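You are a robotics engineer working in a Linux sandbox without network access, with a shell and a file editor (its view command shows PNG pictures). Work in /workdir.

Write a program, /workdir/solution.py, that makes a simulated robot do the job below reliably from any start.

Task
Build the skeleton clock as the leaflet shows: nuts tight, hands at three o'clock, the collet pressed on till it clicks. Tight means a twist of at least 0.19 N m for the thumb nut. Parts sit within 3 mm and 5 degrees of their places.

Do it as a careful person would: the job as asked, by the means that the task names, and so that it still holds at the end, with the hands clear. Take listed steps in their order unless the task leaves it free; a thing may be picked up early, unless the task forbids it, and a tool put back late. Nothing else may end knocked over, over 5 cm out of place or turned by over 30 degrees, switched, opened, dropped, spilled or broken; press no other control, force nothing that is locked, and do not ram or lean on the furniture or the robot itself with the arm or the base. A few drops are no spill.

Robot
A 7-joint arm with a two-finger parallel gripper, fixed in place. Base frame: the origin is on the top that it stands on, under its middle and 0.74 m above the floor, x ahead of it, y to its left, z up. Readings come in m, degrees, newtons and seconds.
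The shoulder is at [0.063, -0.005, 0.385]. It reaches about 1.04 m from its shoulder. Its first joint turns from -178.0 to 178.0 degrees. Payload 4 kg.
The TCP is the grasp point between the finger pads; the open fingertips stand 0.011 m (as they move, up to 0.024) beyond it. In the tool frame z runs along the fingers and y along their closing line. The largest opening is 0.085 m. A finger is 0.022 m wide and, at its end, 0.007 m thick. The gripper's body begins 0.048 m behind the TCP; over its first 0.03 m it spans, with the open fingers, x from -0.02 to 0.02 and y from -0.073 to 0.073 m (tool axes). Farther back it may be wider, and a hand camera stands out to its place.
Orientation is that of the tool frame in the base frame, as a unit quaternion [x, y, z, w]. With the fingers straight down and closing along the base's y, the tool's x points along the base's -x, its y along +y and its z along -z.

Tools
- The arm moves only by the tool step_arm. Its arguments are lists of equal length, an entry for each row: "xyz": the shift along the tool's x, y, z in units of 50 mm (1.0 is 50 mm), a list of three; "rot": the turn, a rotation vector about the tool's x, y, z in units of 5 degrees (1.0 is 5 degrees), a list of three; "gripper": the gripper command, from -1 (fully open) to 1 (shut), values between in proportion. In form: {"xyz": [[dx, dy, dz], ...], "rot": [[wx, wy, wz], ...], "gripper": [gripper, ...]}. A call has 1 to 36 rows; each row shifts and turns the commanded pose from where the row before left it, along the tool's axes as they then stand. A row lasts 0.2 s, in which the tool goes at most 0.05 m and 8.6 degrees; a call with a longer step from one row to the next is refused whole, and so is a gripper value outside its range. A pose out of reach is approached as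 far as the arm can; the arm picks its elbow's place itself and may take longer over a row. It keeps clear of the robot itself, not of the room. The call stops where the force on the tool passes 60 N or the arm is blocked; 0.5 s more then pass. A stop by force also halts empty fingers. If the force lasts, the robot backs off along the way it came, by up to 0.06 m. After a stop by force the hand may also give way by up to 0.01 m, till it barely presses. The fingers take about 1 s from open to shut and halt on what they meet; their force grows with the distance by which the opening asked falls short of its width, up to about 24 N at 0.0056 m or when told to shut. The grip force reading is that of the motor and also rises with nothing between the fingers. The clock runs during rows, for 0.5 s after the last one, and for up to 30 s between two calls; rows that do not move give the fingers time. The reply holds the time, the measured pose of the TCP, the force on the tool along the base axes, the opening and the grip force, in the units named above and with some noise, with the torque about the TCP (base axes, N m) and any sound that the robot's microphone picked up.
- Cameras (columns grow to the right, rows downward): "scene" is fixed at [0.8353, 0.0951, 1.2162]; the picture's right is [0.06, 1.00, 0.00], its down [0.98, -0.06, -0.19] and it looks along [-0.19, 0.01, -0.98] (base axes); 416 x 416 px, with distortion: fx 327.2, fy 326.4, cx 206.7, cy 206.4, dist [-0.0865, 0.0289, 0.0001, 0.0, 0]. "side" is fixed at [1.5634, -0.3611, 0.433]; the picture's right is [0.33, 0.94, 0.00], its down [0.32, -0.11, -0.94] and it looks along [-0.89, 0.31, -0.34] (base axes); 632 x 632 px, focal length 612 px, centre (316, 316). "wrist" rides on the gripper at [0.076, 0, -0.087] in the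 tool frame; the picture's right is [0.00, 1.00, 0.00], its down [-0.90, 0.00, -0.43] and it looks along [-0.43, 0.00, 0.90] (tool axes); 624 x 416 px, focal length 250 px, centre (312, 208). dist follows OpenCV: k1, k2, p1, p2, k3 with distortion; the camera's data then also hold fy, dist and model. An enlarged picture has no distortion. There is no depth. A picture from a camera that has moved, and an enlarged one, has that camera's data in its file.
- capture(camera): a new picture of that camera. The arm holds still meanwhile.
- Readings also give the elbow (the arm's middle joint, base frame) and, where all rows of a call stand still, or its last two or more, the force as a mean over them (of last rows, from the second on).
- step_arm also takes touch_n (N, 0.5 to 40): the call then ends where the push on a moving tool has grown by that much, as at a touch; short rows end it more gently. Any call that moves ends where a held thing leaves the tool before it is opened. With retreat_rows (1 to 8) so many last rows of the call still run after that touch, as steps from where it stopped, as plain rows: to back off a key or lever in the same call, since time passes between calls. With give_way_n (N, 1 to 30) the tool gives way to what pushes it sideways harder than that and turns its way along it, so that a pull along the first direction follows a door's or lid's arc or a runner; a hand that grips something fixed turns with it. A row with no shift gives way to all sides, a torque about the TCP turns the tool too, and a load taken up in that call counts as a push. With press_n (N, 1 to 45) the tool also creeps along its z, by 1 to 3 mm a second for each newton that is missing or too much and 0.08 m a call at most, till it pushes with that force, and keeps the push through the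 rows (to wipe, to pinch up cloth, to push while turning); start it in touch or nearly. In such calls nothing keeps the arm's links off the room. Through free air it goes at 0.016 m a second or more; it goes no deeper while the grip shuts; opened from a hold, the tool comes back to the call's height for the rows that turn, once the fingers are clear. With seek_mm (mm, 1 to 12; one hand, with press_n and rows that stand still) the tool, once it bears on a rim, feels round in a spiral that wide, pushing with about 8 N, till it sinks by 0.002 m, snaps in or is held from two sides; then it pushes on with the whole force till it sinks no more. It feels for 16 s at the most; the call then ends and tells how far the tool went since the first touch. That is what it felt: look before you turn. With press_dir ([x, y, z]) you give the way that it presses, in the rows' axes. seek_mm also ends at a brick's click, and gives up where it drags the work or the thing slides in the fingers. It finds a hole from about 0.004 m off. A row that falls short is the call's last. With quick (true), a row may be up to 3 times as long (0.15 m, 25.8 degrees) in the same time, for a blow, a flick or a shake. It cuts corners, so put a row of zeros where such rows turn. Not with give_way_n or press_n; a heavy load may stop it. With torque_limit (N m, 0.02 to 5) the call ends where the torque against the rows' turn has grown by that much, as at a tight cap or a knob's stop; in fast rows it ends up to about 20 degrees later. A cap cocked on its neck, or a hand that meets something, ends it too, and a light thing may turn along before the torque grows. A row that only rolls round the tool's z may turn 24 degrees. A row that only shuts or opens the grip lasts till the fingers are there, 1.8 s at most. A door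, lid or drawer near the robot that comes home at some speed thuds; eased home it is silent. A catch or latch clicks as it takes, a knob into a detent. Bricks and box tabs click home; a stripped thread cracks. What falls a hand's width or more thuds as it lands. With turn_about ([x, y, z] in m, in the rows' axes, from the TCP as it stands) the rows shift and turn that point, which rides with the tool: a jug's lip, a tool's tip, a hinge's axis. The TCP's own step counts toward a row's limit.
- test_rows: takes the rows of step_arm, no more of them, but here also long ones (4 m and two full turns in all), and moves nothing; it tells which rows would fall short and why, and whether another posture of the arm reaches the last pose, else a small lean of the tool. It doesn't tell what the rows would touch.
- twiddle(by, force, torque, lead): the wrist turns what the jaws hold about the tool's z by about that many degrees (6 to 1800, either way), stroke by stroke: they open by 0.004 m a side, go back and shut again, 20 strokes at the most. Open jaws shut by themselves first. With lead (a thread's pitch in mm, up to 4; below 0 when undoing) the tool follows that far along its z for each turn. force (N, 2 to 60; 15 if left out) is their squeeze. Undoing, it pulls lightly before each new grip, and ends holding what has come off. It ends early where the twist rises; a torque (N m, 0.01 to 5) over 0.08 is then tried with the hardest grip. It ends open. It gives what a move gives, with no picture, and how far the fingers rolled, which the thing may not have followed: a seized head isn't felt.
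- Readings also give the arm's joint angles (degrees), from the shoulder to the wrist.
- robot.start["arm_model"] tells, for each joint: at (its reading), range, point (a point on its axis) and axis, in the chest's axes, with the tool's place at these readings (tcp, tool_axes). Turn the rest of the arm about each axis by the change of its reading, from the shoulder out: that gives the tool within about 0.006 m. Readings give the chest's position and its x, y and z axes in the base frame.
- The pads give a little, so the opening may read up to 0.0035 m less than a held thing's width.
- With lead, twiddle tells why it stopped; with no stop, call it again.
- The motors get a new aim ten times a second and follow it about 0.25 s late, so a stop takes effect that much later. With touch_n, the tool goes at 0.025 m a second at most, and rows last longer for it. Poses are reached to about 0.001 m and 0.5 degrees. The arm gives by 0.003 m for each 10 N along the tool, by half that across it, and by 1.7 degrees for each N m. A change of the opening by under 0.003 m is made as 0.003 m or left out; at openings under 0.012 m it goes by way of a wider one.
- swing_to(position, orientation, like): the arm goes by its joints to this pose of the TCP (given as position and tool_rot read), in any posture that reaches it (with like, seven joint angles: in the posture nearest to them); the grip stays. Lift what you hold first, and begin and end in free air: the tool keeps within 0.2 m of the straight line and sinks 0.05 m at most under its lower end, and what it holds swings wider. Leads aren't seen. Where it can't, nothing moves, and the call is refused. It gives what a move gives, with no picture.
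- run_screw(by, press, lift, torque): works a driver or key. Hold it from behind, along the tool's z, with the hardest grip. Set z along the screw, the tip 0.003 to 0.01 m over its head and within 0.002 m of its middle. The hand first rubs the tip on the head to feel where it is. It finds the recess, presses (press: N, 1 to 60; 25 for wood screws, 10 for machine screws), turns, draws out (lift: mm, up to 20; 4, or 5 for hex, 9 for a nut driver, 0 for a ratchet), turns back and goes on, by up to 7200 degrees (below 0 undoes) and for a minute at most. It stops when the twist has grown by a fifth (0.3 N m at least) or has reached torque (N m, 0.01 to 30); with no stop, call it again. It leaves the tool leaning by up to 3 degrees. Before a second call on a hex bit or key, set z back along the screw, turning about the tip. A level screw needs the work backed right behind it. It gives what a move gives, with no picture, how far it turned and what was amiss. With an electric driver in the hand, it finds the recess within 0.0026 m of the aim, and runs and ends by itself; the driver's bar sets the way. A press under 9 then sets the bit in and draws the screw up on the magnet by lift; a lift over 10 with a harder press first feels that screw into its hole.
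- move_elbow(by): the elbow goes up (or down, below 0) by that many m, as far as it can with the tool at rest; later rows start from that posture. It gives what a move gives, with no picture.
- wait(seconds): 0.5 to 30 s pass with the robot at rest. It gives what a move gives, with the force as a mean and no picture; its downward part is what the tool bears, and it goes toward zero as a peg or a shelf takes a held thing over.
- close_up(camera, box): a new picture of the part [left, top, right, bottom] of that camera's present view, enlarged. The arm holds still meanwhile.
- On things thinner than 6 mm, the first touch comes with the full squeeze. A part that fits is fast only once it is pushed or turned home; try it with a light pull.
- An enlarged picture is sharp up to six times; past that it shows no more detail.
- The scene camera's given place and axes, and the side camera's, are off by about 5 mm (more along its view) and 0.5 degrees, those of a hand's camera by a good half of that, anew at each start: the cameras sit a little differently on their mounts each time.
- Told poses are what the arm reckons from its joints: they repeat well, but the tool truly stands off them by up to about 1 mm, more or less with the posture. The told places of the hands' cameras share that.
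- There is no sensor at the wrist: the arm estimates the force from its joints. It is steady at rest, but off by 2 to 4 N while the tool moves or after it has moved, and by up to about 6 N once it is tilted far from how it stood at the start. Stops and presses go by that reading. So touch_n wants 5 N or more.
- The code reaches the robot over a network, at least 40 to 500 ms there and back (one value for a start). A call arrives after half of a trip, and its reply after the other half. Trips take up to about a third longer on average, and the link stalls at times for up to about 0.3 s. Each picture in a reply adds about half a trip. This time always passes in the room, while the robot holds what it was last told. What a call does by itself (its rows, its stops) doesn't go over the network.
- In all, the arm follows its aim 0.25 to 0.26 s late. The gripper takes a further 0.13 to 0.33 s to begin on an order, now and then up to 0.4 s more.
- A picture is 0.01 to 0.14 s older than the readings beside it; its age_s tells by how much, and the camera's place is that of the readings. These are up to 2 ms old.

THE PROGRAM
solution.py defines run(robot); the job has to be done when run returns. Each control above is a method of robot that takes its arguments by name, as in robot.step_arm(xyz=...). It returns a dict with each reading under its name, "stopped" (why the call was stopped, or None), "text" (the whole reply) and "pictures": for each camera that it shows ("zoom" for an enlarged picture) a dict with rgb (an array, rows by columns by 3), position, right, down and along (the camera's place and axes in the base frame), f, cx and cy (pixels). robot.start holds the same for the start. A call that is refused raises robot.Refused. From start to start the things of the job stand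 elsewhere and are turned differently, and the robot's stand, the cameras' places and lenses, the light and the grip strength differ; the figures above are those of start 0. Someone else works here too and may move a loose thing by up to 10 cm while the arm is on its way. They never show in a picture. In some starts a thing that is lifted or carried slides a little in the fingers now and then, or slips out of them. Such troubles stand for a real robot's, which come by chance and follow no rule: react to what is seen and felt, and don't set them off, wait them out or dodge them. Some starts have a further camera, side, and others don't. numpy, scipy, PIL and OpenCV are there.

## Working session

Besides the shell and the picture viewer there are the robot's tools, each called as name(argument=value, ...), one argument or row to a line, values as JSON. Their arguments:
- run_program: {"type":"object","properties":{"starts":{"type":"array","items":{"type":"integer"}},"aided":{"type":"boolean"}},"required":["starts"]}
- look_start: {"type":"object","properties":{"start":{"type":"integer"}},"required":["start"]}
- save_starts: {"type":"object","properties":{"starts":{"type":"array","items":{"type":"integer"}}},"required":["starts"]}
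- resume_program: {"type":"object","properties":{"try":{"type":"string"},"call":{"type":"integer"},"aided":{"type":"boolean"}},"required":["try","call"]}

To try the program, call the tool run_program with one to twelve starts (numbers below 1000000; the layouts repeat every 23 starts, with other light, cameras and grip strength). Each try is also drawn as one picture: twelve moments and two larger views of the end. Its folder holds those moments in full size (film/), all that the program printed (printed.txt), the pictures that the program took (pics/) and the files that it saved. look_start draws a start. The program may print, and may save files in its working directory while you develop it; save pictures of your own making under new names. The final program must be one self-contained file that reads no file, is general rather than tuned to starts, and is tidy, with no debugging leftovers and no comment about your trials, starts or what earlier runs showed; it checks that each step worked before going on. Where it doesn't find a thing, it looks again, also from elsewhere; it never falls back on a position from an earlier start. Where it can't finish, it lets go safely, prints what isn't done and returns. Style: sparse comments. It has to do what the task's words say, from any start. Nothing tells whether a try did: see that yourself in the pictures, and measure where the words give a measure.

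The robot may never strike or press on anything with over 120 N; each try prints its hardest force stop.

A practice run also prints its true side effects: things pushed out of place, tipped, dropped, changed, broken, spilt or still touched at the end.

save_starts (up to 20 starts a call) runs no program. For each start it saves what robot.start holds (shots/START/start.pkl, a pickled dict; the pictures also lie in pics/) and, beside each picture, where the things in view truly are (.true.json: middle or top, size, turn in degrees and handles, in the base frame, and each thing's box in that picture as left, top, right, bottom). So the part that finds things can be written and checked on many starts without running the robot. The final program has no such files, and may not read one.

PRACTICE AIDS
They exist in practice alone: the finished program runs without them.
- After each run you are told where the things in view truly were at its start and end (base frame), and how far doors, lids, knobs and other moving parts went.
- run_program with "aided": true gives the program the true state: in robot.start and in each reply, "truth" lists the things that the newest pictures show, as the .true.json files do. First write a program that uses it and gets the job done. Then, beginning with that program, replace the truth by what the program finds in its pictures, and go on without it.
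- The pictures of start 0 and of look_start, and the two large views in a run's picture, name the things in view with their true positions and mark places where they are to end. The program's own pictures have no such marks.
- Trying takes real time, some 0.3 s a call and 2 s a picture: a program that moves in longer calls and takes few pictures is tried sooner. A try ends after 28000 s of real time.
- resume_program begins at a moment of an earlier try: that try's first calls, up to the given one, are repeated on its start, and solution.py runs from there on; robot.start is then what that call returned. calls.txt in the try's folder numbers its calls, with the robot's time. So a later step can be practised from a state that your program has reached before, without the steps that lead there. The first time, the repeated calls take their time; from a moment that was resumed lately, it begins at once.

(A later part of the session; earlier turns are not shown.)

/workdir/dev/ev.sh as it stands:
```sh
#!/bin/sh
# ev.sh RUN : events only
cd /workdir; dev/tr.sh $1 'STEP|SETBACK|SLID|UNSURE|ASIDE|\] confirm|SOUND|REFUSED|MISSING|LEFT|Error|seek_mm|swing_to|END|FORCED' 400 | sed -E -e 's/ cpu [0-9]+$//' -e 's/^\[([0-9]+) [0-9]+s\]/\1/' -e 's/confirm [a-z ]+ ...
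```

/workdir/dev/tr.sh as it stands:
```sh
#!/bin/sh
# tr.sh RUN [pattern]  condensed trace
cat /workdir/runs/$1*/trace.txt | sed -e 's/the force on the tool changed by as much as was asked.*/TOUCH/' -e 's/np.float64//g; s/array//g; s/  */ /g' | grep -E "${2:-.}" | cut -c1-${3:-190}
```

```bash
cd /workdir && ls runs | tail -12 && dev/ev.sh runs/035_start116 220 | sed -E -e 's/(;[0-9]+ ![a-z ]+ is not where it was)+/;GONE/g' -e "s/(;[0-9]+ MISSING \[[^]]*\])+/;MISS/g" | head -60; tail -30 runs/035_start116/printed.txt | cut -c1-250
```

```text
034_start105
034_start106
034_start107
034_start108
035_start110
035_start111
035_start112
035_start113
035_start114
035_start115
035_start116
035_start117

Not done: escape gear, anchor, plate, bell, nut, nut, nut, nut, ring, hour hand, minute hand, colletcat: '/workdir/runs/runs/035_start116*/trace.txt': No such file or directory
```

```bash
cd /workdir && cat src/f_job.py
```

```text
# ---------------------------------------------------------------- the job

MISREADINGS = (ValueError, IndexError, cv2.error)
TIGHT = 0.2  # N m
LANDING = {'nut': 6.0, 'collet': 1.5}


class Job(Bench):
    ATTEMPTS = 24

    @property
    def left(self):
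        return STEPS[sum(thing.fitted for thing in self.things):]

    def offset(self, thing, step):
        return inv(self.slate.T @ step.seat) @ thing.T

    def on_pin(self, thing, step):
        offset = self.offset(thing, step)
        return flat(offset[:, 3]) < 2.2 and lean(offset) < 5 and -4 < offset[2, 3] < 8

    def seated(self, thing, step):
        offset = self.offset(thing, step)
        turned = thing.shape.period == 360 and abs(yaw(offset)) > 3.5
        return self.on_pin(thing, step) and abs(offset[2, 3]) < 2.8 and not turned

    # -- picking up

    def choose_grasp(self, thing, step):
        """A grasp that takes the thing to its seat, or else to a place where it can be taken better."""
        spots, heading = self.free_spots(thing), polar(self.arm.T)[3]
        for snug in (False, True):
            room = self.room(thing, snug)
            grasp = plan(thing, ways_for(thing, self.slate.T @ step.seat, spots, room), room, heading)
            if grasp:
                return grasp
        grasp = plan(thing, [Way(partial(rests, spots, None), detour=1)], room, heading, source=grabs)
        if grasp is None:
            self.bumps, self.barred = [], []
            raise Setback(f'no way to take the {thing.name}')
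        return grasp

    def examine(self, thing, step, pictures):
        """Takes a last look from where the fingers set out; gives the grasp."""
        grasp = self.choose_grasp(thing, step)
        above = grasp.tool @ grasp.retreat(25)
        if all(parallax(thing.middle, picture.T, above @ MOUNT) < 18 for picture in pictures):
            pictures.append(self.view(thing.middle, thing.shape.radius + 30, unlike=above @ MOUNT))
        self.arm.opening = min(grasp.opening + 13, OPEN)
        self.travel(above)
        pictures.append(self.look(thing.middle, thing.shape.radius + 18))
        T = triangulate(pictures, thing.shape, thing.T)
        if merit(pictures, thing.name, T) < 1:
            if thing.trouble > 2:
                self.things.remove(thing)
                self.mirages.append(thing)
            raise Setback(f'the views of the {thing.name} disagree')
        thing.T, thing.doubt = T, 0.3
        return self.choose_grasp(thing, step)

    def take(self, grasp):
        arm, thing = self.arm, grasp.thing
        near = grasp.tool @ grasp.retreat(6)
        if arm.miss(near)[1] > 20:
            self.travel(grasp.tool @ grasp.retreat(25))
        arm.opening = grasp.opening
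        arm.move(near, step=20, rest=2)
        arm.settle(near, 0.6)
        if arm.move(grasp.tool, step=5, rest=1, touch_n=9) and arm.miss(grasp.tool)[0] > 2:
            self.bumps.append(carry(arm.T, [(0, y * (arm.width / 2 + 3), fingertip(arm.width)) for y in (-1, 1)]))
            arm.move(near, step=15)
            raise Setback(f'the fingers met something beside the {thing.name}')
        arm.settle(grasp.tool, 0.7)
        arm.grip(0)
        if not (grasp.hold.width - 5 if grasp.hold.depth else 2) < arm.width < grasp.hold.width + 2.5:
            arm.grip(max(grasp.opening, min(arm.width + PLAY, OPEN)))
            arm.move(near, step=15)
            raise Setback(f'the fingers missed the {thing.name}')
        grasp.held = squared(inv(arm.T) @ thing.T, grasp.hold)
        self.grasp = grasp

    def lift(self):
        thing = self.grasp.thing
        if lean(thing.T) < 7 and thing.name != 'plate' and self.support(thing.middle) == TRAY_TOP and not thing.moved:
            self.things.append(Thing('peg', levelled(thing.T), 0.5))
        for rack in self.named('rack') if thing.name == 'plate' and not thing.moved else ():
            if abs(thing.T[2, 3] - PLATE_REST) < 3 and flat(rack.T[:, 3] - thing.T[:, 3]) < 26:
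                rack.T, rack.doubt = levelled(thing.T) @ at(z=-thing.T[2, 3]), 1.0
        thing.moved = True
        self.arm.shift(z=22, step=8)
        self.check_grip()

    def look_at_held(self):
        shape = self.grasp.thing.shape
        return self.look(carry(self.arm.T @ self.grasp.held, shape.middle), shape.radius + 20)

    def gauge(self, picture):
        """Measures how the held thing sits between the fingers; tells whether that is plain."""
        grasp, arm, shape = self.grasp, self.arm, self.grasp.thing.shape
        point, down = carry(grasp.held, grasp.hold.point), -arm.T[2, :3] * (1, 0, 1)

        def slid(slide, pivot, roll):
            return arm.T @ at(*point + slide * down) @ ry(pivot) @ rx(roll) @ at(*-point) @ grasp.held

        ways = [(slide, pivot, 0) for slide in range(-4, SLIDE + 1, 2) for pivot in range(-20, 21, 4)]
        if grasp.hold.normal is not None:
            ways += [(0, pivot, roll) for pivot in range(-12, 13, 4) for roll in range(-40, 41, 4)]
        coarse = picture.scaled(arm.T[:3, 3], 1.0)
        ways.sort(key=lambda way: -likeness(coarse, shape, slid(*way), 0).max())
        T = fit([picture], shape, slid(0, 0, 0), freedom((0.5, 0.5, 1.0), (0.7, 3, 1), arm.T), 0.8)
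        steady = norm(carry(T, shape.middle) - carry(slid(0, 0, 0), shape.middle)) < 1.5
        options = [(rate([picture], shape, T) * (1.2 if steady else 1.04), T)]
        for way in ways[:3]:
            free = freedom((1, 0.5, 2), (4 if way[2] else 0.7, 5, 1), arm.T)
            T = fit([picture], shape, slid(*way), free, 1.2)
            options.append((rate([picture], shape, T), T))
        score, T = max(options, key=itemgetter(0))
        grasp.thing.T, grasp.held = T, inv(arm.T) @ T
        return score > 0.7 * plain(grasp.thing.name)

    # -- putting down

    def release(self):
        grasp, arm = self.grasp, self.arm
        self.check_grip()
        grasp.thing.T, grasp.thing.doubt, self.grasp = arm.T @ grasp.held, 1.5, None
        if arm.opening < grasp.opening:
            arm.grip(grasp.opening)
        arm.move(arm.aim @ grasp.retreat(25), step=12, rest=2)

    def set_down(self):
        """Stands the held thing on a free spot, or else back where it came from."""
        grasp, arm, thing = self.grasp, self.arm, self.grasp.thing
        if grasp.goal is None:
            spots = self.free_spots(thing)
            for slant in (0, 22, -22, 55, -55, 90, -90, None):
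                if grasp.goal is None:
                    grasp.goal = best_goal(grasp, Way(partial(rests, spots, slant)), self.room(thing))[1]
        goal, grasp.goal = grasp.origin if grasp.goal is None else grasp.goal, None
        self.travel(at(z=35) @ goal @ inv(grasp.held))
        self.gauge(self.look_at_held())
        tool = goal @ inv(grasp.held)
        if self.room(thing).clear(tool, grasp.boxes, 0.05) and reachable(tool):
            arm.settle(at(z=25) @ tool, 0.7)
        bears = arm.lower(55)
        self.check_grip()
        thing.T = arm.T @ grasp.held
        if not bears or thing.T[2, 3] > goal[2, 3] + 10 and grasp.tries < 4:
            grasp.tries += 1
            self.spots = self.spots[flat(self.spots[:, :3] - thing.middle) > 40]
            raise Setback(f'no rest for the {thing.name} here')
        self.release()

    def align(self, step):
        """Brings the held thing just over its pins; tells whether it can go down there."""
        grasp, arm, thing = self.grasp, self.arm, self.grasp.thing
        spin = rz(yaw(inv(self.slate.T @ step.seat) @ grasp.goal))

        def hover(height):
            return self.slate.T @ at(z=height - step.seat[2, 3]) @ step.seat @ spin @ inv(grasp.held)

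        def fits():
            T = hover(step.seat[2, 3])
            upright = 180 - lean(T) < MOST_TILT[thing.name] + 4
            return upright and reachable(T) and self.room(thing).clear(T, hand_boxes(arm.width, grasp.opening), 0.05)

        self.travel(hover(step.top + SLIDE + 3))
        if not grasp.doubted and not self.clock_stays(self.look(), self.landmark.T):
            grasp.doubted, self.slate.doubt = True, 1.0
            raise Setback('the slate seems to have moved')
        if not (self.gauge(self.look_at_held()) and fits()):
            return False
        arm.settle(hover(step.top + 3))
        return True

    def insert(self, step):
        """Lowers the held thing down its pins as far as it goes by itself."""
        grasp, arm, thing = self.grasp, self.arm, self.grasp.thing
        rest = LANDING.get(thing.name, 0)

        def left():
            self.check_grip()
            return (inv(self.slate.T @ step.seat) @ arm.T @ grasp.held)[:3, 3] - rest * UP

        slack = min(6, 0.4 * (step.top - step.seat[2, 3] - rest))
        for enough in (2, slack, slack):
            if flat(left()) > 4.7:
                break
            arm.lower(left()[2] + 1.5)
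            if left()[2] < enough:
                return
            arm.seek()
        grasp.tries, self.slate.doubt = grasp.tries + 1, 1.0
        arm.shift(z=max(step.top + 8 - step.seat[2, 3] - rest - left()[2], 0), step=10)
        raise Setback(f'the {thing.name} did not go down')

    def tighten(self):
        """Runs the nut down its thread till the twist rises, then turns it tight; tells whether it did."""
        arm, twist = self.arm, 0
        for _ in range(5):
            arm.straighten()
            twist = arm.twiddle(1800, 0.25)
            if arm.reply['stopped']:
                break
        return twist > 0 and max(twist, arm.twiddle(45, 0.32)) >= TIGHT

    def press(self, thing):
        """Presses the collet on with the shut fingertips; tells whether it clicked."""
        arm = self.arm
        top = carry(thing.T, (0, 0, COLLET_TOP))
        arm.opening = 0
        above = tool_at(top + (fingertip(0) + 6) * UP, azimuth(top) + polar(arm.T)[3], 0)
        self.travel(above)
        arm.settle(above)
        arm.lower(14, step=2)
        clicked = any(arm.press(force) for force in (16, 26, 36))
        arm.opening = 40
        arm.shift(z=30, step=12, rest=2)
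        return clicked

    def confirm(self, thing, step):
        """Looks whether the thing sits at its place."""
        thing.doubt = 1.5
        picture = self.look(thing.middle, thing.shape.radius + 20)
        seat = self.slate.T @ step.seat @ rz(yaw(self.offset(thing, step)))
        options = []
        for T, trust in ((thing.T, 1.0), (seat, 1.06), (at(z=7) @ seat, 0.95)):
            T = fit([picture], thing.shape, T, freedom((0.4, 0.4, 0.15), (0.5, 0.5, 5)), 0.8)
            options.append((trust * rate([picture], thing.shape, T), T))
        score, thing.T = max(options, key=itemgetter(0))
        return score > 0.7 * plain(thing.name) and self.seated(thing, step)

    def fasten(self, thing, step):
        """Finishes a part that is on its pin and lets go."""
        fast = self.tighten() if thing.name == 'nut' else True
        if self.grasp:
            self.release()
        if thing.name == 'collet':
            fast = self.press(thing) or thing.trouble > 1
        if self.confirm(thing, step) and fast:
            self.accept(thing)
        else:
            self.slate.doubt = 1.0

    def accept(self, thing):
        thing.fitted, thing.doubt = True, 0.3
        self.bumps, self.barred = [], []

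    # -- the steps

    def review(self, pictures):
        """Takes back the steps of the hands if these have been knocked."""
        for step in STEPS[:-len(self.left)][::-1]:
            if not step.name.endswith('hand'):
                break
            hand = next(thing for thing in self.things if thing.name == step.name and thing.fitted)
            hand.T = fit(pictures, hand.shape, hand.T, UPRIGHT)
            if rate(pictures, hand.shape, hand.T) > plain(hand.name) and self.seated(hand, step):
                break
            hand.fitted, hand.doubt = False, 15.0

    def advance(self):
        """Makes one go at the next step."""
        if self.slate is None or self.spots is None:
            self.survey()
        if self.slate.doubt:
            self.review(self.calibrate())
        step = self.left[0]
        if self.grasp is None:
            if self.missing and self.surveys < 2:
                self.survey()
            thing, pictures = self.find(step.name, carry(self.slate.T, step.seat[:3, 3]))
            if self.seated(thing, step) and thing.name not in LANDING:
                return self.accept(thing)
            if thing.name == 'collet' and self.on_pin(thing, step):
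                return self.fasten(thing, step)
            self.take(self.examine(thing, step, pictures))
            if thing.name == 'nut' and self.on_pin(thing, step):
                return self.fasten(thing, step)
            self.lift()
        grasp = self.grasp
        if not grasp.aside and (grasp.thing.name != step.name or grasp.tries > 1 or not self.align(step)):
            grasp.aside, grasp.goal = True, None
        if grasp.aside:
            self.set_down()
            grasp.thing.trouble = 0
        else:
            self.insert(step)
            self.fasten(grasp.thing, step)

    def build(self):
        goes = Counter()
        with suppress(Missing):
            while self.left and goes[len(self.left)] < self.ATTEMPTS:
                goes[len(self.left)] += 1
                with suppress(Setback, self.arm.robot.Refused, *MISREADINGS):
                    self.advance()

    def stand_back(self):
        for _ in range(5):
            with suppress(Setback, self.arm.robot.Refused, *MISREADINGS):
                if self.grasp:
                    self.grasp.goal = None
                    self.set_down()
                self.travel(from_polar(azimuth(self.arm.T[:, 3]), 330, 380))
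                return
```

```bash
cd /workdir && cat dev/ev.sh dev/f.sh; dev/ev.sh 035_start116 220 | sed -E -e 's/(;[0-9]+ ![a-z ]+ is not where it was)+/;GONE/g' -e "s/(;[0-9]+ MISSING \[[^]]*\])+/;MISS/g" | cut -c1-3000| head -60
```

```text
#!/bin/sh
# ev.sh RUN : events only
cd /workdir; dev/tr.sh $1 'STEP|SETBACK|SLID|UNSURE|ASIDE|\] confirm|SOUND|REFUSED|MISSING|LEFT|Error|seek_mm|swing_to|END|FORCED' 400 | sed -E -e 's/ cpu [0-9]+$//' -e 's/^\[([0-9]+) [0-9]+s\]/\1/' -e 's/confirm [a-z ]+ OK.*/ok/' -e 's/ STEP//' -e "s/step_arm.*seek_mm.*\] w [0-9.]+ \[[^]]*\].*/SEEK/" -e 's/grasp .*ASIDE/ASIDE/' -e 's/discover.*MISSING/MISSING/' -e 's/SETBACK (the )?/!/' | cut -c1-${2:-80} | tr '\n' ';' | sed -E -e 's/;[0-9]+ ok;/ ok;/g' -e 's/([0-9]+ ASIDE;)[0-9]+ ASIDE;/\1/g' -e 's/[0-9]+ ([a-z]{3})[a-z ]* ok;/\1 /g'; echo
#!/bin/sh
# f.sh RUN from to [exclude]
cd /workdir; dev/tr.sh $1 . 280 | awk -F'[][ ]' "\$2>=$2 && \$2<=$3" | grep -vE "${4:- fit |look p|clock_stays}" | sed -E -e 's/^\[([0-9]+) [0-9]+s\]/\1/' -e 's/step_arm //' -e 's/stopped in row/@/' -e "s/\{'out of reach, approached as far as the arm can':/OOR/" -e "s/\{'touch_n': [0-9]+\}/T/" | cut -c1-${5:-160}
0 pillar;MISS;31 !pillar slipped out;pil pil pil pil bar cop bra 177 escape gear;181 ASIDE;193 REFUSED swing_to it found no way there; nothing moved;193 escape gear held;198 REFUSED swing_to it found no way there; nothing moved;198 escape gear held;203 REFUSED swing_to it found no way there; nothing moved;203 escape gear held;208 REFUSED swing_to it found no way there; nothing moved;208 escape gear held;213 REFUSED swing_to it found no way there; nothing moved;213 escape gear held;218 REFUSED swing_to it found no way there; nothing moved;218 escape gear held;223 REFUSED swing_to it found no way there; nothing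 moved;223 escape gear held;228 REFUSED swing_to it found no way there; nothing moved;228 escape gear held;233 REFUSED swing_to it found no way there; nothing moved;233 escape gear held;238 REFUSED swing_to it found no way there; nothing moved;238 escape gear held;243 REFUSED swing_to it found no way there; nothing moved;243 escape gear held;248 REFUSED swing_to it found no way there; nothing moved;248 escape gear held;252 REFUSED swing_to it found no way there; nothing moved;252 escape gear held;257 REFUSED swing_to it found no way there; nothing moved;257 escape gear held;262 REFUSED swing_to it found no way there; nothing moved;262 escape gear held;267 REFUSED swing_to it found no way there; nothing moved;267 escape gear held;272 REFUSED swing_to it found no way there; nothing moved;272 escape gear held;277 REFUSED swing_to it found no way there; nothing moved;277 escape gear held;282 REFUSED swing_to it found no way there; nothing moved;282 escape gear held;287 REFUSED swing_to it found no way there; nothing moved;287 escape gear held;292 REFUSED swing_to it found no way there; nothing moved;292 escape gear held;297 REFUSED swing_to it found no way there; nothing moved;297 escape gear held;302 REFUSED swing_to it found no way there; nothing moved;302 escape gear held;306 REFUSED swing_to it found no way there; nothing moved;311 REFUSED swing_to it found no way there; nothing moved;316 REFUSED swing_to it found no way there; nothing moved;321 REFUSED swing_to it found no way there; nothing moved;326 REFUSED swing_to it found no way there; nothing moved;331 REFUSED swing_to it found no way there; nothing moved;331 END cpu 152 mem 421;
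```

```bash
cd /workdir && cat src/e_bench.py
```

```text
# ---------------------------------------------------------------- finding things

# A step of the leaflet: the part, its seat on the slate, and the top of the pins that it goes over.
Step = namedtuple('Step', 'name seat top')
STEPS = [
    *[Step('pillar', at(*spot, SLATE_TOP), 79) for spot in STUDS],
    Step('barrel', at(*BARREL, SLATE_TOP), 77),
    Step('copper gear', at(*CENTRE, SLATE_TOP), 108),
    Step('brass gear', at(*THIRD, SLATE_TOP), 71),
    Step('escape gear', at(*ESCAPE, SLATE_TOP), 71),
    Step('anchor', at(*ANCHOR, SLATE_TOP + 1), 71),
    Step('plate', at(z=PLATE_TOP - 4), 108),
    Step('bell', at(*POST, 36), 68),
    *[Step('nut', at(*spot, PLATE_TOP), 79) for spot in STUDS],
    Step('ring', at(z=PLATE_TOP + 0.5), 108),
    Step('hour hand', at(z=78.8) @ rz(-90), 108),
    Step('minute hand', at(z=88.5), 108),
    Step('collet', at(z=98.8), 108),
]
KIT = Counter([step.name for step in STEPS] + ['slate', 'leaflet', 'tray', 'tray'])
LOOKALIKES = [('pillar', 'nut', 'collet'), ('barrel', 'copper gear', 'brass gear'),
              ('anchor', 'hour hand', 'minute hand'), ('escape gear', 'bell'), ('plate',), ('ring',)]
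Find = namedtuple('Find', 'score name T')
TINTED, SMALL = sum(LOOKALIKES[:3], ()), sum(LOOKALIKES[:4], ())


def lookalikes(name):
    return next(group for group in LOOKALIKES if name in group)


def distinct(finds):
    """The finds whose axes differ from those of all before them."""
    for i, find in enumerate(finds):
        if all(abs(find.T[:3, 2] @ other.T[:3, 2]) < 0.94 or other.name != find.name for other in finds[:i]):
            yield find


def parallax(point, A, B):
    a, b = A[:3, 3] - point, B[:3, 3] - point
    return np.degrees(np.arctan2(norm(np.cross(a, b)), a @ b))


class Bench:
    """Keeps track of what lies where, and moves the hand among it."""

    def __init__(self, robot):
        self.arm, self.things, self.mirages, self.hints = Arm(robot), [], [], []
        self.bumps, self.barred = [], []
        self.slate = self.grasp = self.drift = self.spots = None
        self.surveys = 0

    def room(self, without=None, snug=False):
        return Room([t for t in self.things if t is not without], self.bumps, self.barred, snug)

    def surroundings(self):
        return self.room(self.grasp and self.grasp.thing)

    def named(self, name):
        return [t for t in self.things if t.name == name and not t.fitted]

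    @property
    def missing(self):
        return list((KIT - Counter(t.name for t in self.things)).elements())

    def support(self, points, inset=0.0):
        """The height of the slate, tray or table under each point."""
        heights = np.zeros(np.shape(points)[:-1])
        for thing, low, high, top in ([(self.slate, (-75, -99), (75, 150), SLATE_TOP)] * bool(self.slate) +
                                      [(tray, -TRAY, TRAY, TRAY_TOP) for tray in self.named('tray')]):
            places = carry(inv(thing.T), points)[..., :2]
            heights = np.maximum(heights, top * (np.minimum(places - low, high - places).min(-1) > inset))
        return heights

    def solids(self, point):
        """The things around point whose poses are well known, but for the one in the hand."""
        return [t for t in self.things if t.doubt <= 1 and t.name not in ('tray', 'leaflet')
                and norm(t.middle - point) < t.shape.radius + 90 and not (self.grasp and t is self.grasp.thing)]

    def intrudes(self, name, T):
        """Whether such a thing at T would reach into its support or into another thing."""
        thing = Thing(name, T)
        inward = thing.middle - thing.points
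        core = thing.points + 1.5 * inward / norm(inward, axis=1)[:, None]
        inside = [t.shape.holds(carry(inv(t.T), core)) for t in self.solids(thing.middle)]
        sunk = (self.support(thing.points, 6) - thing.points[:, 2]).max() > 3.5
        taken = any(t.fitted and t.name == name and norm(t.middle - thing.middle) < 12 for t in self.things)
        return sunk or taken or np.any(inside, axis=0).mean() > 0.12

    def floors(self, thing):
        """The heights that the thing may be lying on."""
        low, heights = thing.points[:, 2].min(), {*self.support(thing.points, -4)}
        in_clock = self.support(thing.middle) == SLATE_TOP and thing.doubt > 4
        if thing.name == 'plate':
            heights = {0, PLATE_REST} | ({50, PLATE_TOP} if in_clock else set())
        elif in_clock:
            heights |= {round(t.T[2, 3] + t.shape.painted[:, 2].max()) for t in self.things
                        if t.fitted and t.name in ('plate', 'ring')}
        return heights if min(abs(low - height) for height in heights) < 2 else heights | {low}

    def in_front(self, point):
        """Whether that is on the work's side of the leaflet; behind it the room is unknown."""
        return all(carry(inv(leaflet.T), point)[1] < 60 for leaflet in self.named('leaflet'))

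    def boxes(self):
        boxes = hand_boxes(0, max(self.arm.width, self.arm.opening))
        if self.grasp:
            points = carry(self.grasp.held, bulk(self.grasp.thing.name))
            points[:, 1] = np.abs(points[:, 1])
            boxes = np.r_[boxes, [[points.min(0) * (1, 0, 1), points.max(0) + SLIDE / 2 * UP]]]
        return boxes

    def check_grip(self):
        if self.grasp and self.arm.width < 2:
            thing, place, self.grasp = self.grasp.thing, self.arm.T[:3, 3], None
            thing.T = at(*place[:2], self.support(place)) @ at(*-thing.shape.middle * (1, 1, 0))
            thing.doubt = max(15.0, thing.shape.radius / 2)
            self.arm.opening = 40
            if flat(place - self.slate.middle) < 160:
                self.slate.doubt = 1.0
            raise Setback(f'the {thing.name} slipped out')

    def head_for(self, goal):
        arm = self.arm
        arm.straighten()
        route = self.surroundings().route(arm.aim, goal, self.boxes(), arm.reply['joint angles'][6], bool(self.grasp))
        stopped = arm.move(*route, step=24 if self.grasp else 40, rest=3)
        self.check_grip()
        return not stopped and max(arm.miss(goal)) < 3.5

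    def travel(self, goal):
        if self.arm.flipped or not self.head_for(goal):
            self.arm.back_off()
            aloft = from_polar(np.clip(azimuth(self.arm.T[:, 3]), -50, 50), 540, 380)
            self.head_for(aloft)
            if self.arm.T[2, 3] > 300:
                self.arm.unwind(aloft)
            if not self.head_for(goal):
                self.barred.append(goal)
                raise Setback('the arm did not get there')

    def look(self, point=None, half=None):
        picture = self.arm.look(point, half)
        picture.blockers += [(t.shape, t.T) for t in self.solids(self.arm.T[:3, 3] if point is None else point)]
        return picture

    def view(self, point, half, distance=100, unlike=None):
        """A picture of what lies around point, from another direction than that of the camera unlike."""
        def cost(T):
            return awkwardness(T) + self.arm.miss(T)[1] / 40 + self.arm.miss(T)[0] / 200 + norm(T[:3, 3] - point) / 15

        self.arm.opening = self.arm.opening if self.grasp else 60
        room, boxes = self.surroundings(), self.boxes()
        poses = [tool_at(point, azimuth(point) + heading, tilt) @ at(-15, side, -distance - more)
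                 for heading in range(-90, 91, 30) for tilt in (-15, 0, 15, 30, 45)
                 for side in (-85, 85) for more in (0, 40, 90, 150)]
        for T in sorted(poses, key=cost):
            if unlike is None or parallax(point, T @ MOUNT, unlike) > 28:
                if reachable(T) and lowest(boxes, T) > 40 and room.clear(T, boxes, 10):
                    if room.in_sight((T @ MOUNT)[:3, 3], point):
                        self.travel(T)
                        return self.look(point, half)
        raise Gone('there is no place to look from')

    # -- from afar

    def gather(self, picture, names, centre, radius, surplus, fallen=False):
        """Looks for those things of the named kinds that are not accounted for."""
        missing = [name for name in self.missing if name in names]
        cells = (busy_cells if fallen else grid_cells)(picture, missing, centre, radius)
        for _, name, T in discover(picture, missing, cells, surplus, fallen):
            thing = Thing(name, T)
            height = self.support(thing.middle) if name in HOLDS else 0
            thing.doubt = 15.0 if height == SLATE_TOP else 5.0
            height = PLATE_REST if name == 'plate' and height == TRAY_TOP else height
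            height += thing.middle[2] - thing.points[:, 2].min()
            thing.T = at(*picture.meet(picture.project(thing.middle), height) - thing.middle) @ T
            self.things.append(thing)

    def gather_rest(self, picture, names, centre, radius):
        """Looks for plain steel and for what has fallen over, wherever the hand is not in the way."""
        from_hand = picture.depth(self.arm.T[:3, 3]) < 200
        for low, high in hand_boxes(0, self.arm.width)[:-3] if from_hand else self.boxes():
            for side in (-1, 1):
                corners = np.array(list(product(*zip(low - 4, high + 4)))) * (1, side, 1)
                picture.claim_hull(carry(self.arm.T, corners))
        self.gather(picture, names, centre, radius, -0.1, fallen=True)

    def survey(self):
        """Takes stock with the fixed camera, the arm drawn back."""
        self.travel(from_polar((np.clip(azimuth(self.arm.T[:, 3]), -40, 40), -55, 55)[self.surveys % 3], 240, 450))
        self.surveys += 1
        picture = self.arm.overview()
        if self.drift is not None:
            picture.T = self.drift @ picture.T
        for thing in list(self.things):
            settled = thing.fitted or thing.name not in KIT or thing is self.slate and thing.doubt < 5
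            if not settled and not (self.grasp and thing is self.grasp.thing):
                score, T = search(picture, thing.shape, [thing.T], 25)[0]
                if score < 0.8 * plain(thing.name) or flat(T[:, 3] - thing.T[:, 3]) > 12:
                    self.things.remove(thing)
        self.claim(picture, [t for t in self.things if t.name in ('leaflet', 'slate')])
        self.gather(picture, ['slate', 'leaflet'], (450, 0), 700, 0.05)
        if self.slate not in self.things:
            self.adopt_slate(picture)
        table, within = table_mask(picture, self.slate.T)
        picture.blank(~within)
        bare, middle = picture.copy(), self.slate.middle
        bare.blank(picture.claimed)
        self.claim(bare, self.named('tray'))
        self.gather(bare, ['tray'], middle, 500, 0)
        parts = [t for t in self.things + self.mirages if t.name in HOLDS]
        self.claim(picture, parts)
        self.gather(picture, ['plate', 'ring'], middle, 650, 0.1)
        for plate in self.named('plate'):
            if self.support(plate.middle) == TRAY_TOP and not self.named('rack'):
                self.things.append(Thing('rack', plate.T @ at(z=-PLATE_REST)))
        self.claim(picture, self.named('rack'))
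        self.gather(picture, TINTED, middle, 700, 0.05)
        picture.claim_hull(Room.STAND)
        self.gather_rest(picture, SMALL, middle, 700)
        self.hints = [spot for spot, _ in busy_spots(picture, middle, 700)]
        self.chart(picture, table, within)

    def adopt_slate(self, picture):
        if not self.named('slate'):
            self.things += [self.slate] * bool(self.slate)
            raise Setback('the slate is not in view')
        found = self.named('slate')[0]
        found.T = register([picture], found.shape, found.T, None)[0]
        if self.slate:
            self.move_clock(found.T @ inv(self.slate.T))
        self.slate = found

    @staticmethod
    def claim(picture, things):
        for thing in things:
            picture.claim(thing.shape, thing.T)

    def chart(self, picture, *masks):
        """Notes places to put things down, each with the radius that is free and the distance from the table's edge."""
        grid = np.array([from_polar(turn, r, 0)[:3, 3] for r in range(300, 701, 20)
                         for turn in np.arange(-120, 121, 1200 / r)])
        free, inland = (picture.value(cv2.distanceTransform(np.uint8(mask), cv2.DIST_L2, 3), grid) *
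                        picture.depth(grid) / picture.f for mask in masks)
        for tray in self.named('tray'):
            inset = (TRAY - np.abs(carry(inv(tray.T), grid)[:, :2])).min(1)
            grid[inset > 0, 2], free[inset > 0] = TRAY_TOP, inset[inset > 0]
        for thing in self.things:
            if thing.name != 'tray':
                free = np.minimum(free, clearance(grid, thing) - 25 * (lean(thing.T) > 7))
        free = np.minimum(free, flat(grid[:, None] - Room.STAND[::9]).min(1) - 110)
        self.spots = np.c_[grid, free, inland][(free > 12) & [self.in_front(spot) for spot in grid]]

    def free_spots(self, thing):
        spots, free, inland = self.spots[:, :3], self.spots[:, 3], self.spots[:, 4]
        for other in self.things:
            if other is not thing and other.name != 'tray':
                free = np.minimum(free, clearance(spots, other))
        spare, chosen = free - flat(bulk(thing.name) - thing.shape.middle).max(), []
        bother = flat(spots - thing.middle) / 30 + np.abs(flat(spots - SHOULDER) - 460) / 15 + 2 * spots[:, 2]
        for i in np.argsort(bother - np.minimum(spare, 30) - np.minimum(inland / 3, 50)):
            if spare[i] > 8 and len(chosen) < (7 if inland[i] > 120 else 3):
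                if all(norm(spots[i] - spot) > 30 + 12 * len(chosen) for spot in chosen):
                    chosen.append(spots[i])
        return chosen

    def scan(self, point, name, radius):
        """Looks for a missing part around point with the hand's camera."""
        point = np.r_[point[:2], 0]
        picture = self.view(point, radius + 35, radius + 60)
        self.claim(picture, [t for t in self.things + self.mirages if t.name not in ('slate', 'tray')])
        self.gather(picture, {name} & {*TINTED}, point, radius, 0.15)
        self.gather_rest(picture, [name], point, radius)

    def looks(self, name):
        """The ways to look for a missing part, the likeliest first."""
        for mirage in [t for t in self.mirages if t.name == name][-1:]:
            yield partial(self.scan, mirage.middle, name, 130)
        for forget in (False, False, True):
            if forget:
                self.mirages.clear()
            yield self.survey
            for other in [t for t in self.things if t.name in lookalikes(name) and t.doubt > 1.5]:
                yield partial(self.identify, other)
            for spot in sorted(filter(self.in_front, self.hints), key=lambda spot: flat(spot - self.slate.middle)):
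                yield partial(self.things.append, Thing(name, at(*spot[:2], self.support(spot)), 10.0))
        for radius, step in ((480, 28), (720, 19), (270, 45)):
            for turn in step * np.array([0, 1, -1, 2, -2]):
                spot = from_polar(azimuth(self.slate.middle) + turn, radius, 0)[:3, 3]
                if self.in_front(spot):
                    yield partial(self.scan, spot, name, 170)

    def find(self, name, seat):
        """A loose part of that kind, near the seat if there are several, and close pictures of it."""
        looks = self.looks(name)
        for _ in range(50):
            if self.named(name):
                thing = min(self.named(name), key=lambda t: flat(t.middle - seat) * (1 + t.trouble))
                thing.trouble += 1
                try:
                    return thing, self.identify(thing)
                except Setback as setback:
                    if thing.name == name:
                        self.things.remove(thing)
                        self.mirages += [thing] * isinstance(setback, Gone)
            if name in self.missing:
                with suppress(Setback):
                    next(looks, lambda: None)()
        raise Missing(f'no loose {name} is to be found')

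    # -- the slate

    @property
    def landmark(self):
        """The piece of the clock that shows best where it stands."""
        return next((t for t in self.things if t.name == 'plate' and t.fitted), self.slate)

    def move_clock(self, shift):
        for thing in self.things:
            if thing.fitted or thing is self.slate:
                thing.T = shift @ thing.T

    def clock_stays(self, picture, T):
        here, nearby = (search(picture, self.landmark.shape, [T], reach, 0.4)[0][0] for reach in (2, 40))
        return here > 0.4 and nearby < here + 0.15

    def calibrate(self):
        """Measures where the clock stands, and how the camera sits on the hand, from several sides."""
        mark, arm, pictures = self.landmark, self.arm, []
        middle = carry(self.slate.T, (0, 30, 40))
        for heading, tilt, side in ((0, 0, 100), (-65, 0, 0), (0, 14, 0), (65, 0, 0), (0, 0, -100), (0, -12, 0)):
            T = tool_at(middle, azimuth(middle) + heading, tilt) @ at(-35, side, -165)
            while not self.surroundings().clear(T, self.boxes(), 15):
                T = at(z=20) @ T
            if reachable(T):
                self.travel(T)
                pictures.append(self.look(middle, 150))
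        mount = freedom((3,) * 3, (0.2,) * 3) if self.drift is None else None
        T, correction = register(pictures, mark.shape, mark.T, mount)
        for picture in pictures:
            picture.T = picture.T @ correction
        if sum(self.clock_stays(picture, T) for picture in pictures) < len(pictures) - 1:
            self.slate.doubt = 5.0
            self.survey()
            raise Setback('the slate has moved')
        guess = mark.middle
        self.move_clock(T @ inv(mark.T))
        arm.seating, self.slate.doubt = arm.seating @ correction, 0.0
        if self.drift is None:
            self.drift = at(*(mark.middle - guess)[:2])
            self.spots[:, :3] = carry(self.drift, self.spots[:, :3])
            for thing in self.things:
                if thing is not mark:
                    thing.T = self.drift @ thing.T
        return pictures

    # -- from close by

    def refresh(self, picture, thing):
        """Brings the loose things around this one up to date."""
        for other in sorted(self.things, key=lambda t: -t.shape.radius):
            near = norm(other.middle - thing.middle) < other.shape.radius + 70
            if near and other.doubt > 1 and other not in (thing, self.slate):
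                coarse = min(1, 2.5 / other.shape.grain)
                T = search(picture, other.shape, [other.T], 12, coarse)[0][1]
                T = fit([picture], other.shape, T, FLAT, other.shape.grain * coarse, 0.5)
                if rate([picture], other.shape, T) > plain(other.name):
                    other.T, other.doubt = T, 1.0

    def identify(self, thing):
        """Settles from close by what the thing is and how it lies; gives the pictures."""
        def glance(pictures, name, T):
            return credit(pictures[0], name, T) / plain(name)

        def bias(name, T):
            return 0.03 * (name == thing.name) - 0.45 * self.intrudes(name, T)

        def ranked(judge, options):
            finds = [Find(judge(pictures, name, T) + bias(name, T), name, T) for name, T in options]
            return sorted(finds, key=lambda find: -find.score)

        def located(options):
            return ranked(merit, [(name, triangulate(pictures, SHAPES[name], T)) for name, T in options])

        spots, reach = [(*thing.middle[:2], z) for z in self.floors(thing)], 18 + max(thing.doubt, 4)
        thing.doubt, half = max(thing.doubt, 5.0), max(75, thing.shape.radius + 30)
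        pictures = [self.view(thing.middle, half, 100 + thing.shape.radius / 3)]
        self.refresh(pictures[0], thing)
        kinds = [name for name in lookalikes(thing.name) if self.named(name) or name in self.missing]
        options = [(name, upright_near(pictures[0], SHAPES[name], spot, reach)) for name in kinds for spot in spots]
        options += [(thing.name, thing.T)] * (thing.trouble > 1)
        score, name, T = ranked(glance, options)[0]
        disturbed = lean(thing.T) > 7 or thing.moved or thing.trouble > 1
        doubtful = score < 1.3 or name == thing.name and (disturbed or name == 'collet')
        if doubtful and (name in SMALL or score < 1.5):
            options += [(kind, T) for kind in {name, thing.name} for spot in spots
                        for T in fallen_near(pictures[0], SHAPES[kind], spot, reach)]
            score, name, T = ranked(glance, options)[0]
        if score > 0.8 and (doubtful or lean(T) > 7 or self.support(thing.middle) == SLATE_TOP):
            options = [option for option in options if glance(pictures, *option) > 0.5 * score]
            pictures.append(self.view(carry(T, SHAPES[name].middle), half, unlike=pictures[0].T))
            finds = located(options)
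            for _, name, T in islice(distinct(finds), 1 if finds[0].score > 1.25 else 3):
                finds += located(product([name], swivelled(pictures, SHAPES[name], T))) if name in SMALL else []
            score, name, T = max(finds, key=itemgetter(0))
        if score < 1:
            raise Gone(f'the {thing.name} is not where it was')
        thing.T, thing.doubt = T, 1.5
        if name != thing.name:
            self.rename(thing, name)
            raise Setback(f'that is the {name}')
        return pictures

    def rename(self, thing, name):
        """Gives the thing its true name; another that bore it wrongly takes the old one."""
        self.things = [t for t in self.things if t not in self.named(name) or flat(t.middle - thing.middle) > 12]
        doubtful = [other for other in self.named(name) if other.doubt > 1.5]
        if sum(other.name == name for other in self.things) >= KIT[name] and doubtful:
            self.things.remove(doubtful[-1])
            self.things.append(Thing(thing.name, doubtful[-1].T))
        thing.name, thing.shape = name, SHAPES[name]
```

```bash
cd /workdir && cat src/c_arm.py src/z_run.py
```

```text
# ---------------------------------------------------------------- the arm

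SHOULDER, UPPER_ARM, FOREARM, HAND = np.array([60.0, 0, 385]), 421.0, 314.0, 310.0
FOLDED, STRETCHED = 254.0, 723.0
MOUNT = frame(np.array([[0, 1, 0], [-0.9028, 0, -0.43], [-0.43, 0, 0.9028]]).T, (76.2, 0, -86.5))
OPEN, PAD = 85.0, 11.0


class Setback(Exception):
    """A step did not work out; the job takes it up again."""


class Gone(Setback):
    """A thing is not where it was thought to be."""


class Missing(Exception):
    """A part is nowhere to be seen."""


def tool_at(point, heading, tilt, roll=0.0):
    """The camera's side faces heading; the fingers lean that way by tilt and across it by roll."""
    return at(*point) @ rz(heading) @ rx(180 + roll) @ ry(tilt)


def azimuth(point):
    return bearing(point[:2] - SHOULDER[:2])


def polar(T):
    """A tool pose as azimuth, radius, height, heading from the azimuth, tilt and roll."""
    tilt, roll = np.degrees([np.arctan2(T[2, 0], -T[2, 2]), np.arcsin(np.clip(-T[2, 1], -1, 1))])
    heading = wrap(bearing(T[:2, 1]) + 90 - azimuth(T[:, 3]))
    return np.array([azimuth(T[:, 3]), flat(T[:3, 3] - SHOULDER), T[2, 3], heading, tilt, roll])


def from_polar(turn, radius, height, heading=0.0, tilt=0.0, roll=0.0):
    return tool_at(carry(at(*SHOULDER[:2]) @ rz(turn), (radius, 0, height)), turn + heading, tilt, roll)


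def wrist_of(T):
    return T[:3, 3] - HAND * T[:3, 2] - SHOULDER


def within_reach(T):
    """The pose, lowered or pushed outward as far as the arm's span demands."""
    wrist = wrist_of(T)
    sink = min(0, np.sqrt(max((STRETCHED - 0.1) ** 2 - flat(wrist) ** 2, 0)) - wrist[2])
    push = max(0, np.sqrt(max((FOLDED + 0.1) ** 2 - wrist[2] ** 2, 0)) / flat(wrist) - 1)
    return at(*push * wrist[:2], sink) @ T


def elbow_of(wrist):
    span = norm(wrist)
    rise = np.arccos(np.clip((UPPER_ARM ** 2 + span ** 2 - FOREARM ** 2) / (2 * UPPER_ARM * span), -1, 1))
    slope = np.arcsin(wrist[2] / span) + rise
    return UPPER_ARM * np.r_[np.cos(slope) * wrist[:2] / flat(wrist), np.sin(slope)]


def reachable(T):
    wrist = wrist_of(T)
    if not FOLDED < norm(wrist) < STRETCHED or abs(bearing(wrist)) > 85 or abs(polar(T)[3]) > 155:
        return False
    return (wrist - elbow_of(wrist)) @ T[:3, 2] > FOREARM * np.cos(np.radians(108))


def sidelong(T):
    """How far the fingers lean out of the arm's plane."""
    x, y, _ = wrist_of(T)
    return np.degrees(np.arcsin(np.clip((x * T[1, 2] - y * T[0, 2]) / np.hypot(x, y), -1, 1)))


def forearm_sweep(T):
    """Points where the forearm may be; the elbow swings aside when the fingers lean sidelong."""
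    wrist = wrist_of(T)
    forearm, turn = np.linspace(wrist, elbow_of(wrist), 8), sidelong(T) * wrist / norm(wrist)
    return SHOULDER + np.concatenate([carry(rotor(k * turn), forearm) for k in (0, 0.7, 1.4)])


def fingertip(width):
    """How far the fingertips stand beyond the TCP."""
    return 11 + np.sqrt(57.15 ** 2 - (width / 2 - 5.35) ** 2) - 43.4


def hand_boxes(narrow, wide):
    """The room that the hand takes at openings from narrow to wide: corners in (x, |y|, z)."""
    a, b, tip = narrow / 2, wide / 2, fingertip(narrow)
    links = np.linspace((b + 32, tip - 37), (max(b + 32, 68), tip - 78), 4)
    return np.array([
        [(-PAD, a, tip - 38), (PAD, b + 8, tip)],
        [(-PAD, a, tip - 38), (PAD, b + 14, tip - 11)],
        [(-20, a, -63), (20, b + 14, tip - 37)],
        *[[(-14, a, -98), (14, y, z)] for y, z in links],
        [(-38, 0, -140), (38, 43, -63)],
        [(-64, 0, -125), (98, 20, -72)],
        [(0, 0, -172), (80, 48, -138)],
        [(-48, 0, -360), (48, 48, -140)]])


@lru_cache(maxsize=None)
def finger_shape(width):
    s = Shape(1.0, None)
    for (x0, y0, z0), (x1, y1, z1) in hand_boxes(width, width)[:-3]:
        for a, b in ((y0, y1), (-y1, -y0)):
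            s.block(np.array([(x0, a), (x1, a), (x1, b), (x0, b)]), z0, z1)
    return s


def gaps(boxes, points):
    """The distance of each point, given in the tool's frame, from the nearest box."""
    q = np.c_[points[:, 0], np.abs(points[:, 1]), points[:, 2]][:, None]
    return norm(np.maximum(np.maximum(boxes[:, 0] - q, q - boxes[:, 1]), 0), axis=2).min(1)


def lowest(boxes, T):
    up = T[2, :3]
    return T[2, 3] + (np.minimum(boxes[:, 0] * up, boxes[:, 1] * up)[:, ::2].sum(1) - abs(up[1]) * boxes[:, 1, 1]).min()


class Arm:
    """The robot, in the frame that its hand camera measures in."""

    def __init__(self, robot):
        self.robot, self.skews, self.seating, self.opening = robot, [], np.eye(4), OPEN
        self.note(robot.start)

    def note(self, reply):
        self.reply = reply
        skew = np.median(self.skews[-9:], axis=0) if self.skews else 0
        self.T = frame(Rotation.from_quat(reply['tool_rot']).as_matrix(), 1000 * np.array(reply['position']) + skew)
        self.aim, self.width, self.push = self.T, 1000 * reply['grip_width'], reply['ft_force'][2]
        return reply

    def rows(self, poses, step=45.0, turn=8.0, rest=0):
        shifts, turns, T = [], [], self.aim
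        for goal in poses:
            shift, spin = goal[:3, 3] - T[:3, 3], rotvec(inv(T) @ goal)
            n = int(max(norm(shift) / step, norm(spin) / turn)) + 1
            for _ in range(n):
                shifts.append((shift @ T[:3, :3] / n / 50).tolist())
                turns.append((spin / n / 5).tolist())
                T = at(*shift / n) @ T @ rotor(spin / n)
        return shifts + [[0.0] * 3] * rest, turns + [[0.0] * 3] * rest

    def move(self, *poses, step=45.0, turn=8.0, rest=0, **guard):
        """Goes through the poses in straight lines; gives the reason if it was stopped."""
        shifts, turns = self.rows(poses, step, turn, rest)
        for i in range(0, len(shifts), 36):
            grip = [1 - 2 * self.opening / OPEN] * len(shifts[i:i + 36])
            self.note(self.robot.step_arm(xyz=shifts[i:i + 36], rot=turns[i:i + 36], gripper=grip, **guard))
            if self.reply['stopped']:
                return self.reply['stopped']
        if max(self.miss(poses[-1])) < 2.5:
            self.aim = midway(self.T, poses[-1])

    def shift(self, x=0.0, y=0.0, z=0.0, **how):
        return self.move(at(x, y, z) @ self.aim, **how)

    def miss(self, goal):
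        return norm(goal[:3, 3] - self.T[:3, 3]), norm(rotvec(inv(self.T) @ goal))

    def settle(self, goal, within=0.5):
        for _ in range(3):
            distance, angle = self.miss(goal)
            if distance < within and angle < 0.35:
                break
            self.move(goal, step=15, rest=2)

    def lower(self, depth, step=4.0):
        """Goes down till it bears on something; tells whether it does."""
        goal, idle = self.aim[2, 3] - depth, self.push
        for _ in range(4):
            height = self.T[2, 3]
            if not self.shift(z=goal - self.aim[2, 3], step=step, rest=2, touch_n=8):
                break
            if self.push > idle + 4 or self.T[2, 3] > height - 0.7:
                return True
        return self.push > idle + 2.5

    def back_off(self):
        """Goes up and toward the middle of the arm's span."""
        wrist = wrist_of(self.T)
        self.move(at(*np.clip((450 - norm(wrist)) / 2, -40, 80) * wrist[:2] / flat(wrist), 45) @ self.T, step=20)

    def straighten(self):
        """Raises the elbow where it has drifted aside."""
        if abs(self.reply['joint angles'][2]) > 30:
            self.note(self.robot.move_elbow(by=0.2))

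    @property
    def flipped(self):
        return abs(self.reply['joint angles'][4]) > 100

    def unwind(self, T):
        """Takes up the arm's usual posture at a pose in free air."""
        self.note(self.robot.move_elbow(by=0.2))
        if max(self.miss(T)) > 5 or np.abs(self.reply['joint angles'])[[2, 4, 6]].max() > 45:
            usual = [float(azimuth(T[:, 3])), 35, 0, 60, 0, 85, 0]
            self.note(self.robot.swing_to(position=(T[:3, 3] / 1000).tolist(), like=usual,
                                          orientation=Rotation.from_matrix(T[:3, :3]).as_quat().tolist()))

    def seek(self):
        """Feels round for a pin's way into the held thing."""
        self.shift(rest=3, press_n=8, seek_mm=4, press_dir=(-self.T[2, :3]).tolist())

    def press(self, force):
        """Pushes along the fingers; tells whether something clicked."""
        self.shift(rest=8, press_n=force)
        return any(sound in str(self.reply.get('heard')) for sound in ('click', 'snap'))

    def twiddle(self, angle, torque):
        """Screws a nut on; gives the twist that stopped it, or 0."""
        self.note(self.robot.twiddle(by=angle, force=15, torque=torque, lead=1.0))
        self.opening = self.width
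        reason = self.reply['stopped'] or ''
        felt = re.search(r'about (\d+\.?\d*) N m', reason)
        return float(felt[1]) if felt else torque * ('torque asked' in reason)

    def grip(self, opening):
        self.opening = opening
        self.shift()

    def look(self, point=None, half=None):
        """A picture from the hand, enlarged to show about half mm around point."""
        box = np.array([0, 0, 624, 416])
        if point is not None:
            view = Picture(np.zeros((1, 1, 3)), 250, (312, 208), self.T @ MOUNT)
            size = np.clip(half * view.f / max(view.depth(point), 30), 42, 208) * np.array([1.5, 1])
            middle = np.clip(view.project(point), size, box[2:] - size)
            box = np.round(np.r_[middle - size, middle + size])
        picture = Picture.taken(self.robot.close_up(camera='wrist', box=[int(v) for v in box])['pictures']['zoom'])
        self.T = picture.T @ inv(MOUNT)
        self.skews.append(self.T[:3, 3] - 1000 * np.array(self.reply['position']))
        picture.T = picture.T @ self.seating
        picture.blockers = [(finger_shape(round(self.width)), self.T)]
        return picture

    def overview(self):
        tiles = []
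        for u, v in 136 * np.indices((3, 3)).reshape(2, -1).T:
            reply = self.robot.close_up(camera='scene', box=[int(u), int(v), int(u) + 144, int(v) + 144])
            tiles.append(Picture.taken(reply['pictures']['zoom']))
        return stitched(tiles)


def run(robot):
    job = Job(robot)
    job.build()
    job.stand_back()
    if job.left:
        print('Not done:', ', '.join(step.name for step in job.left))
```

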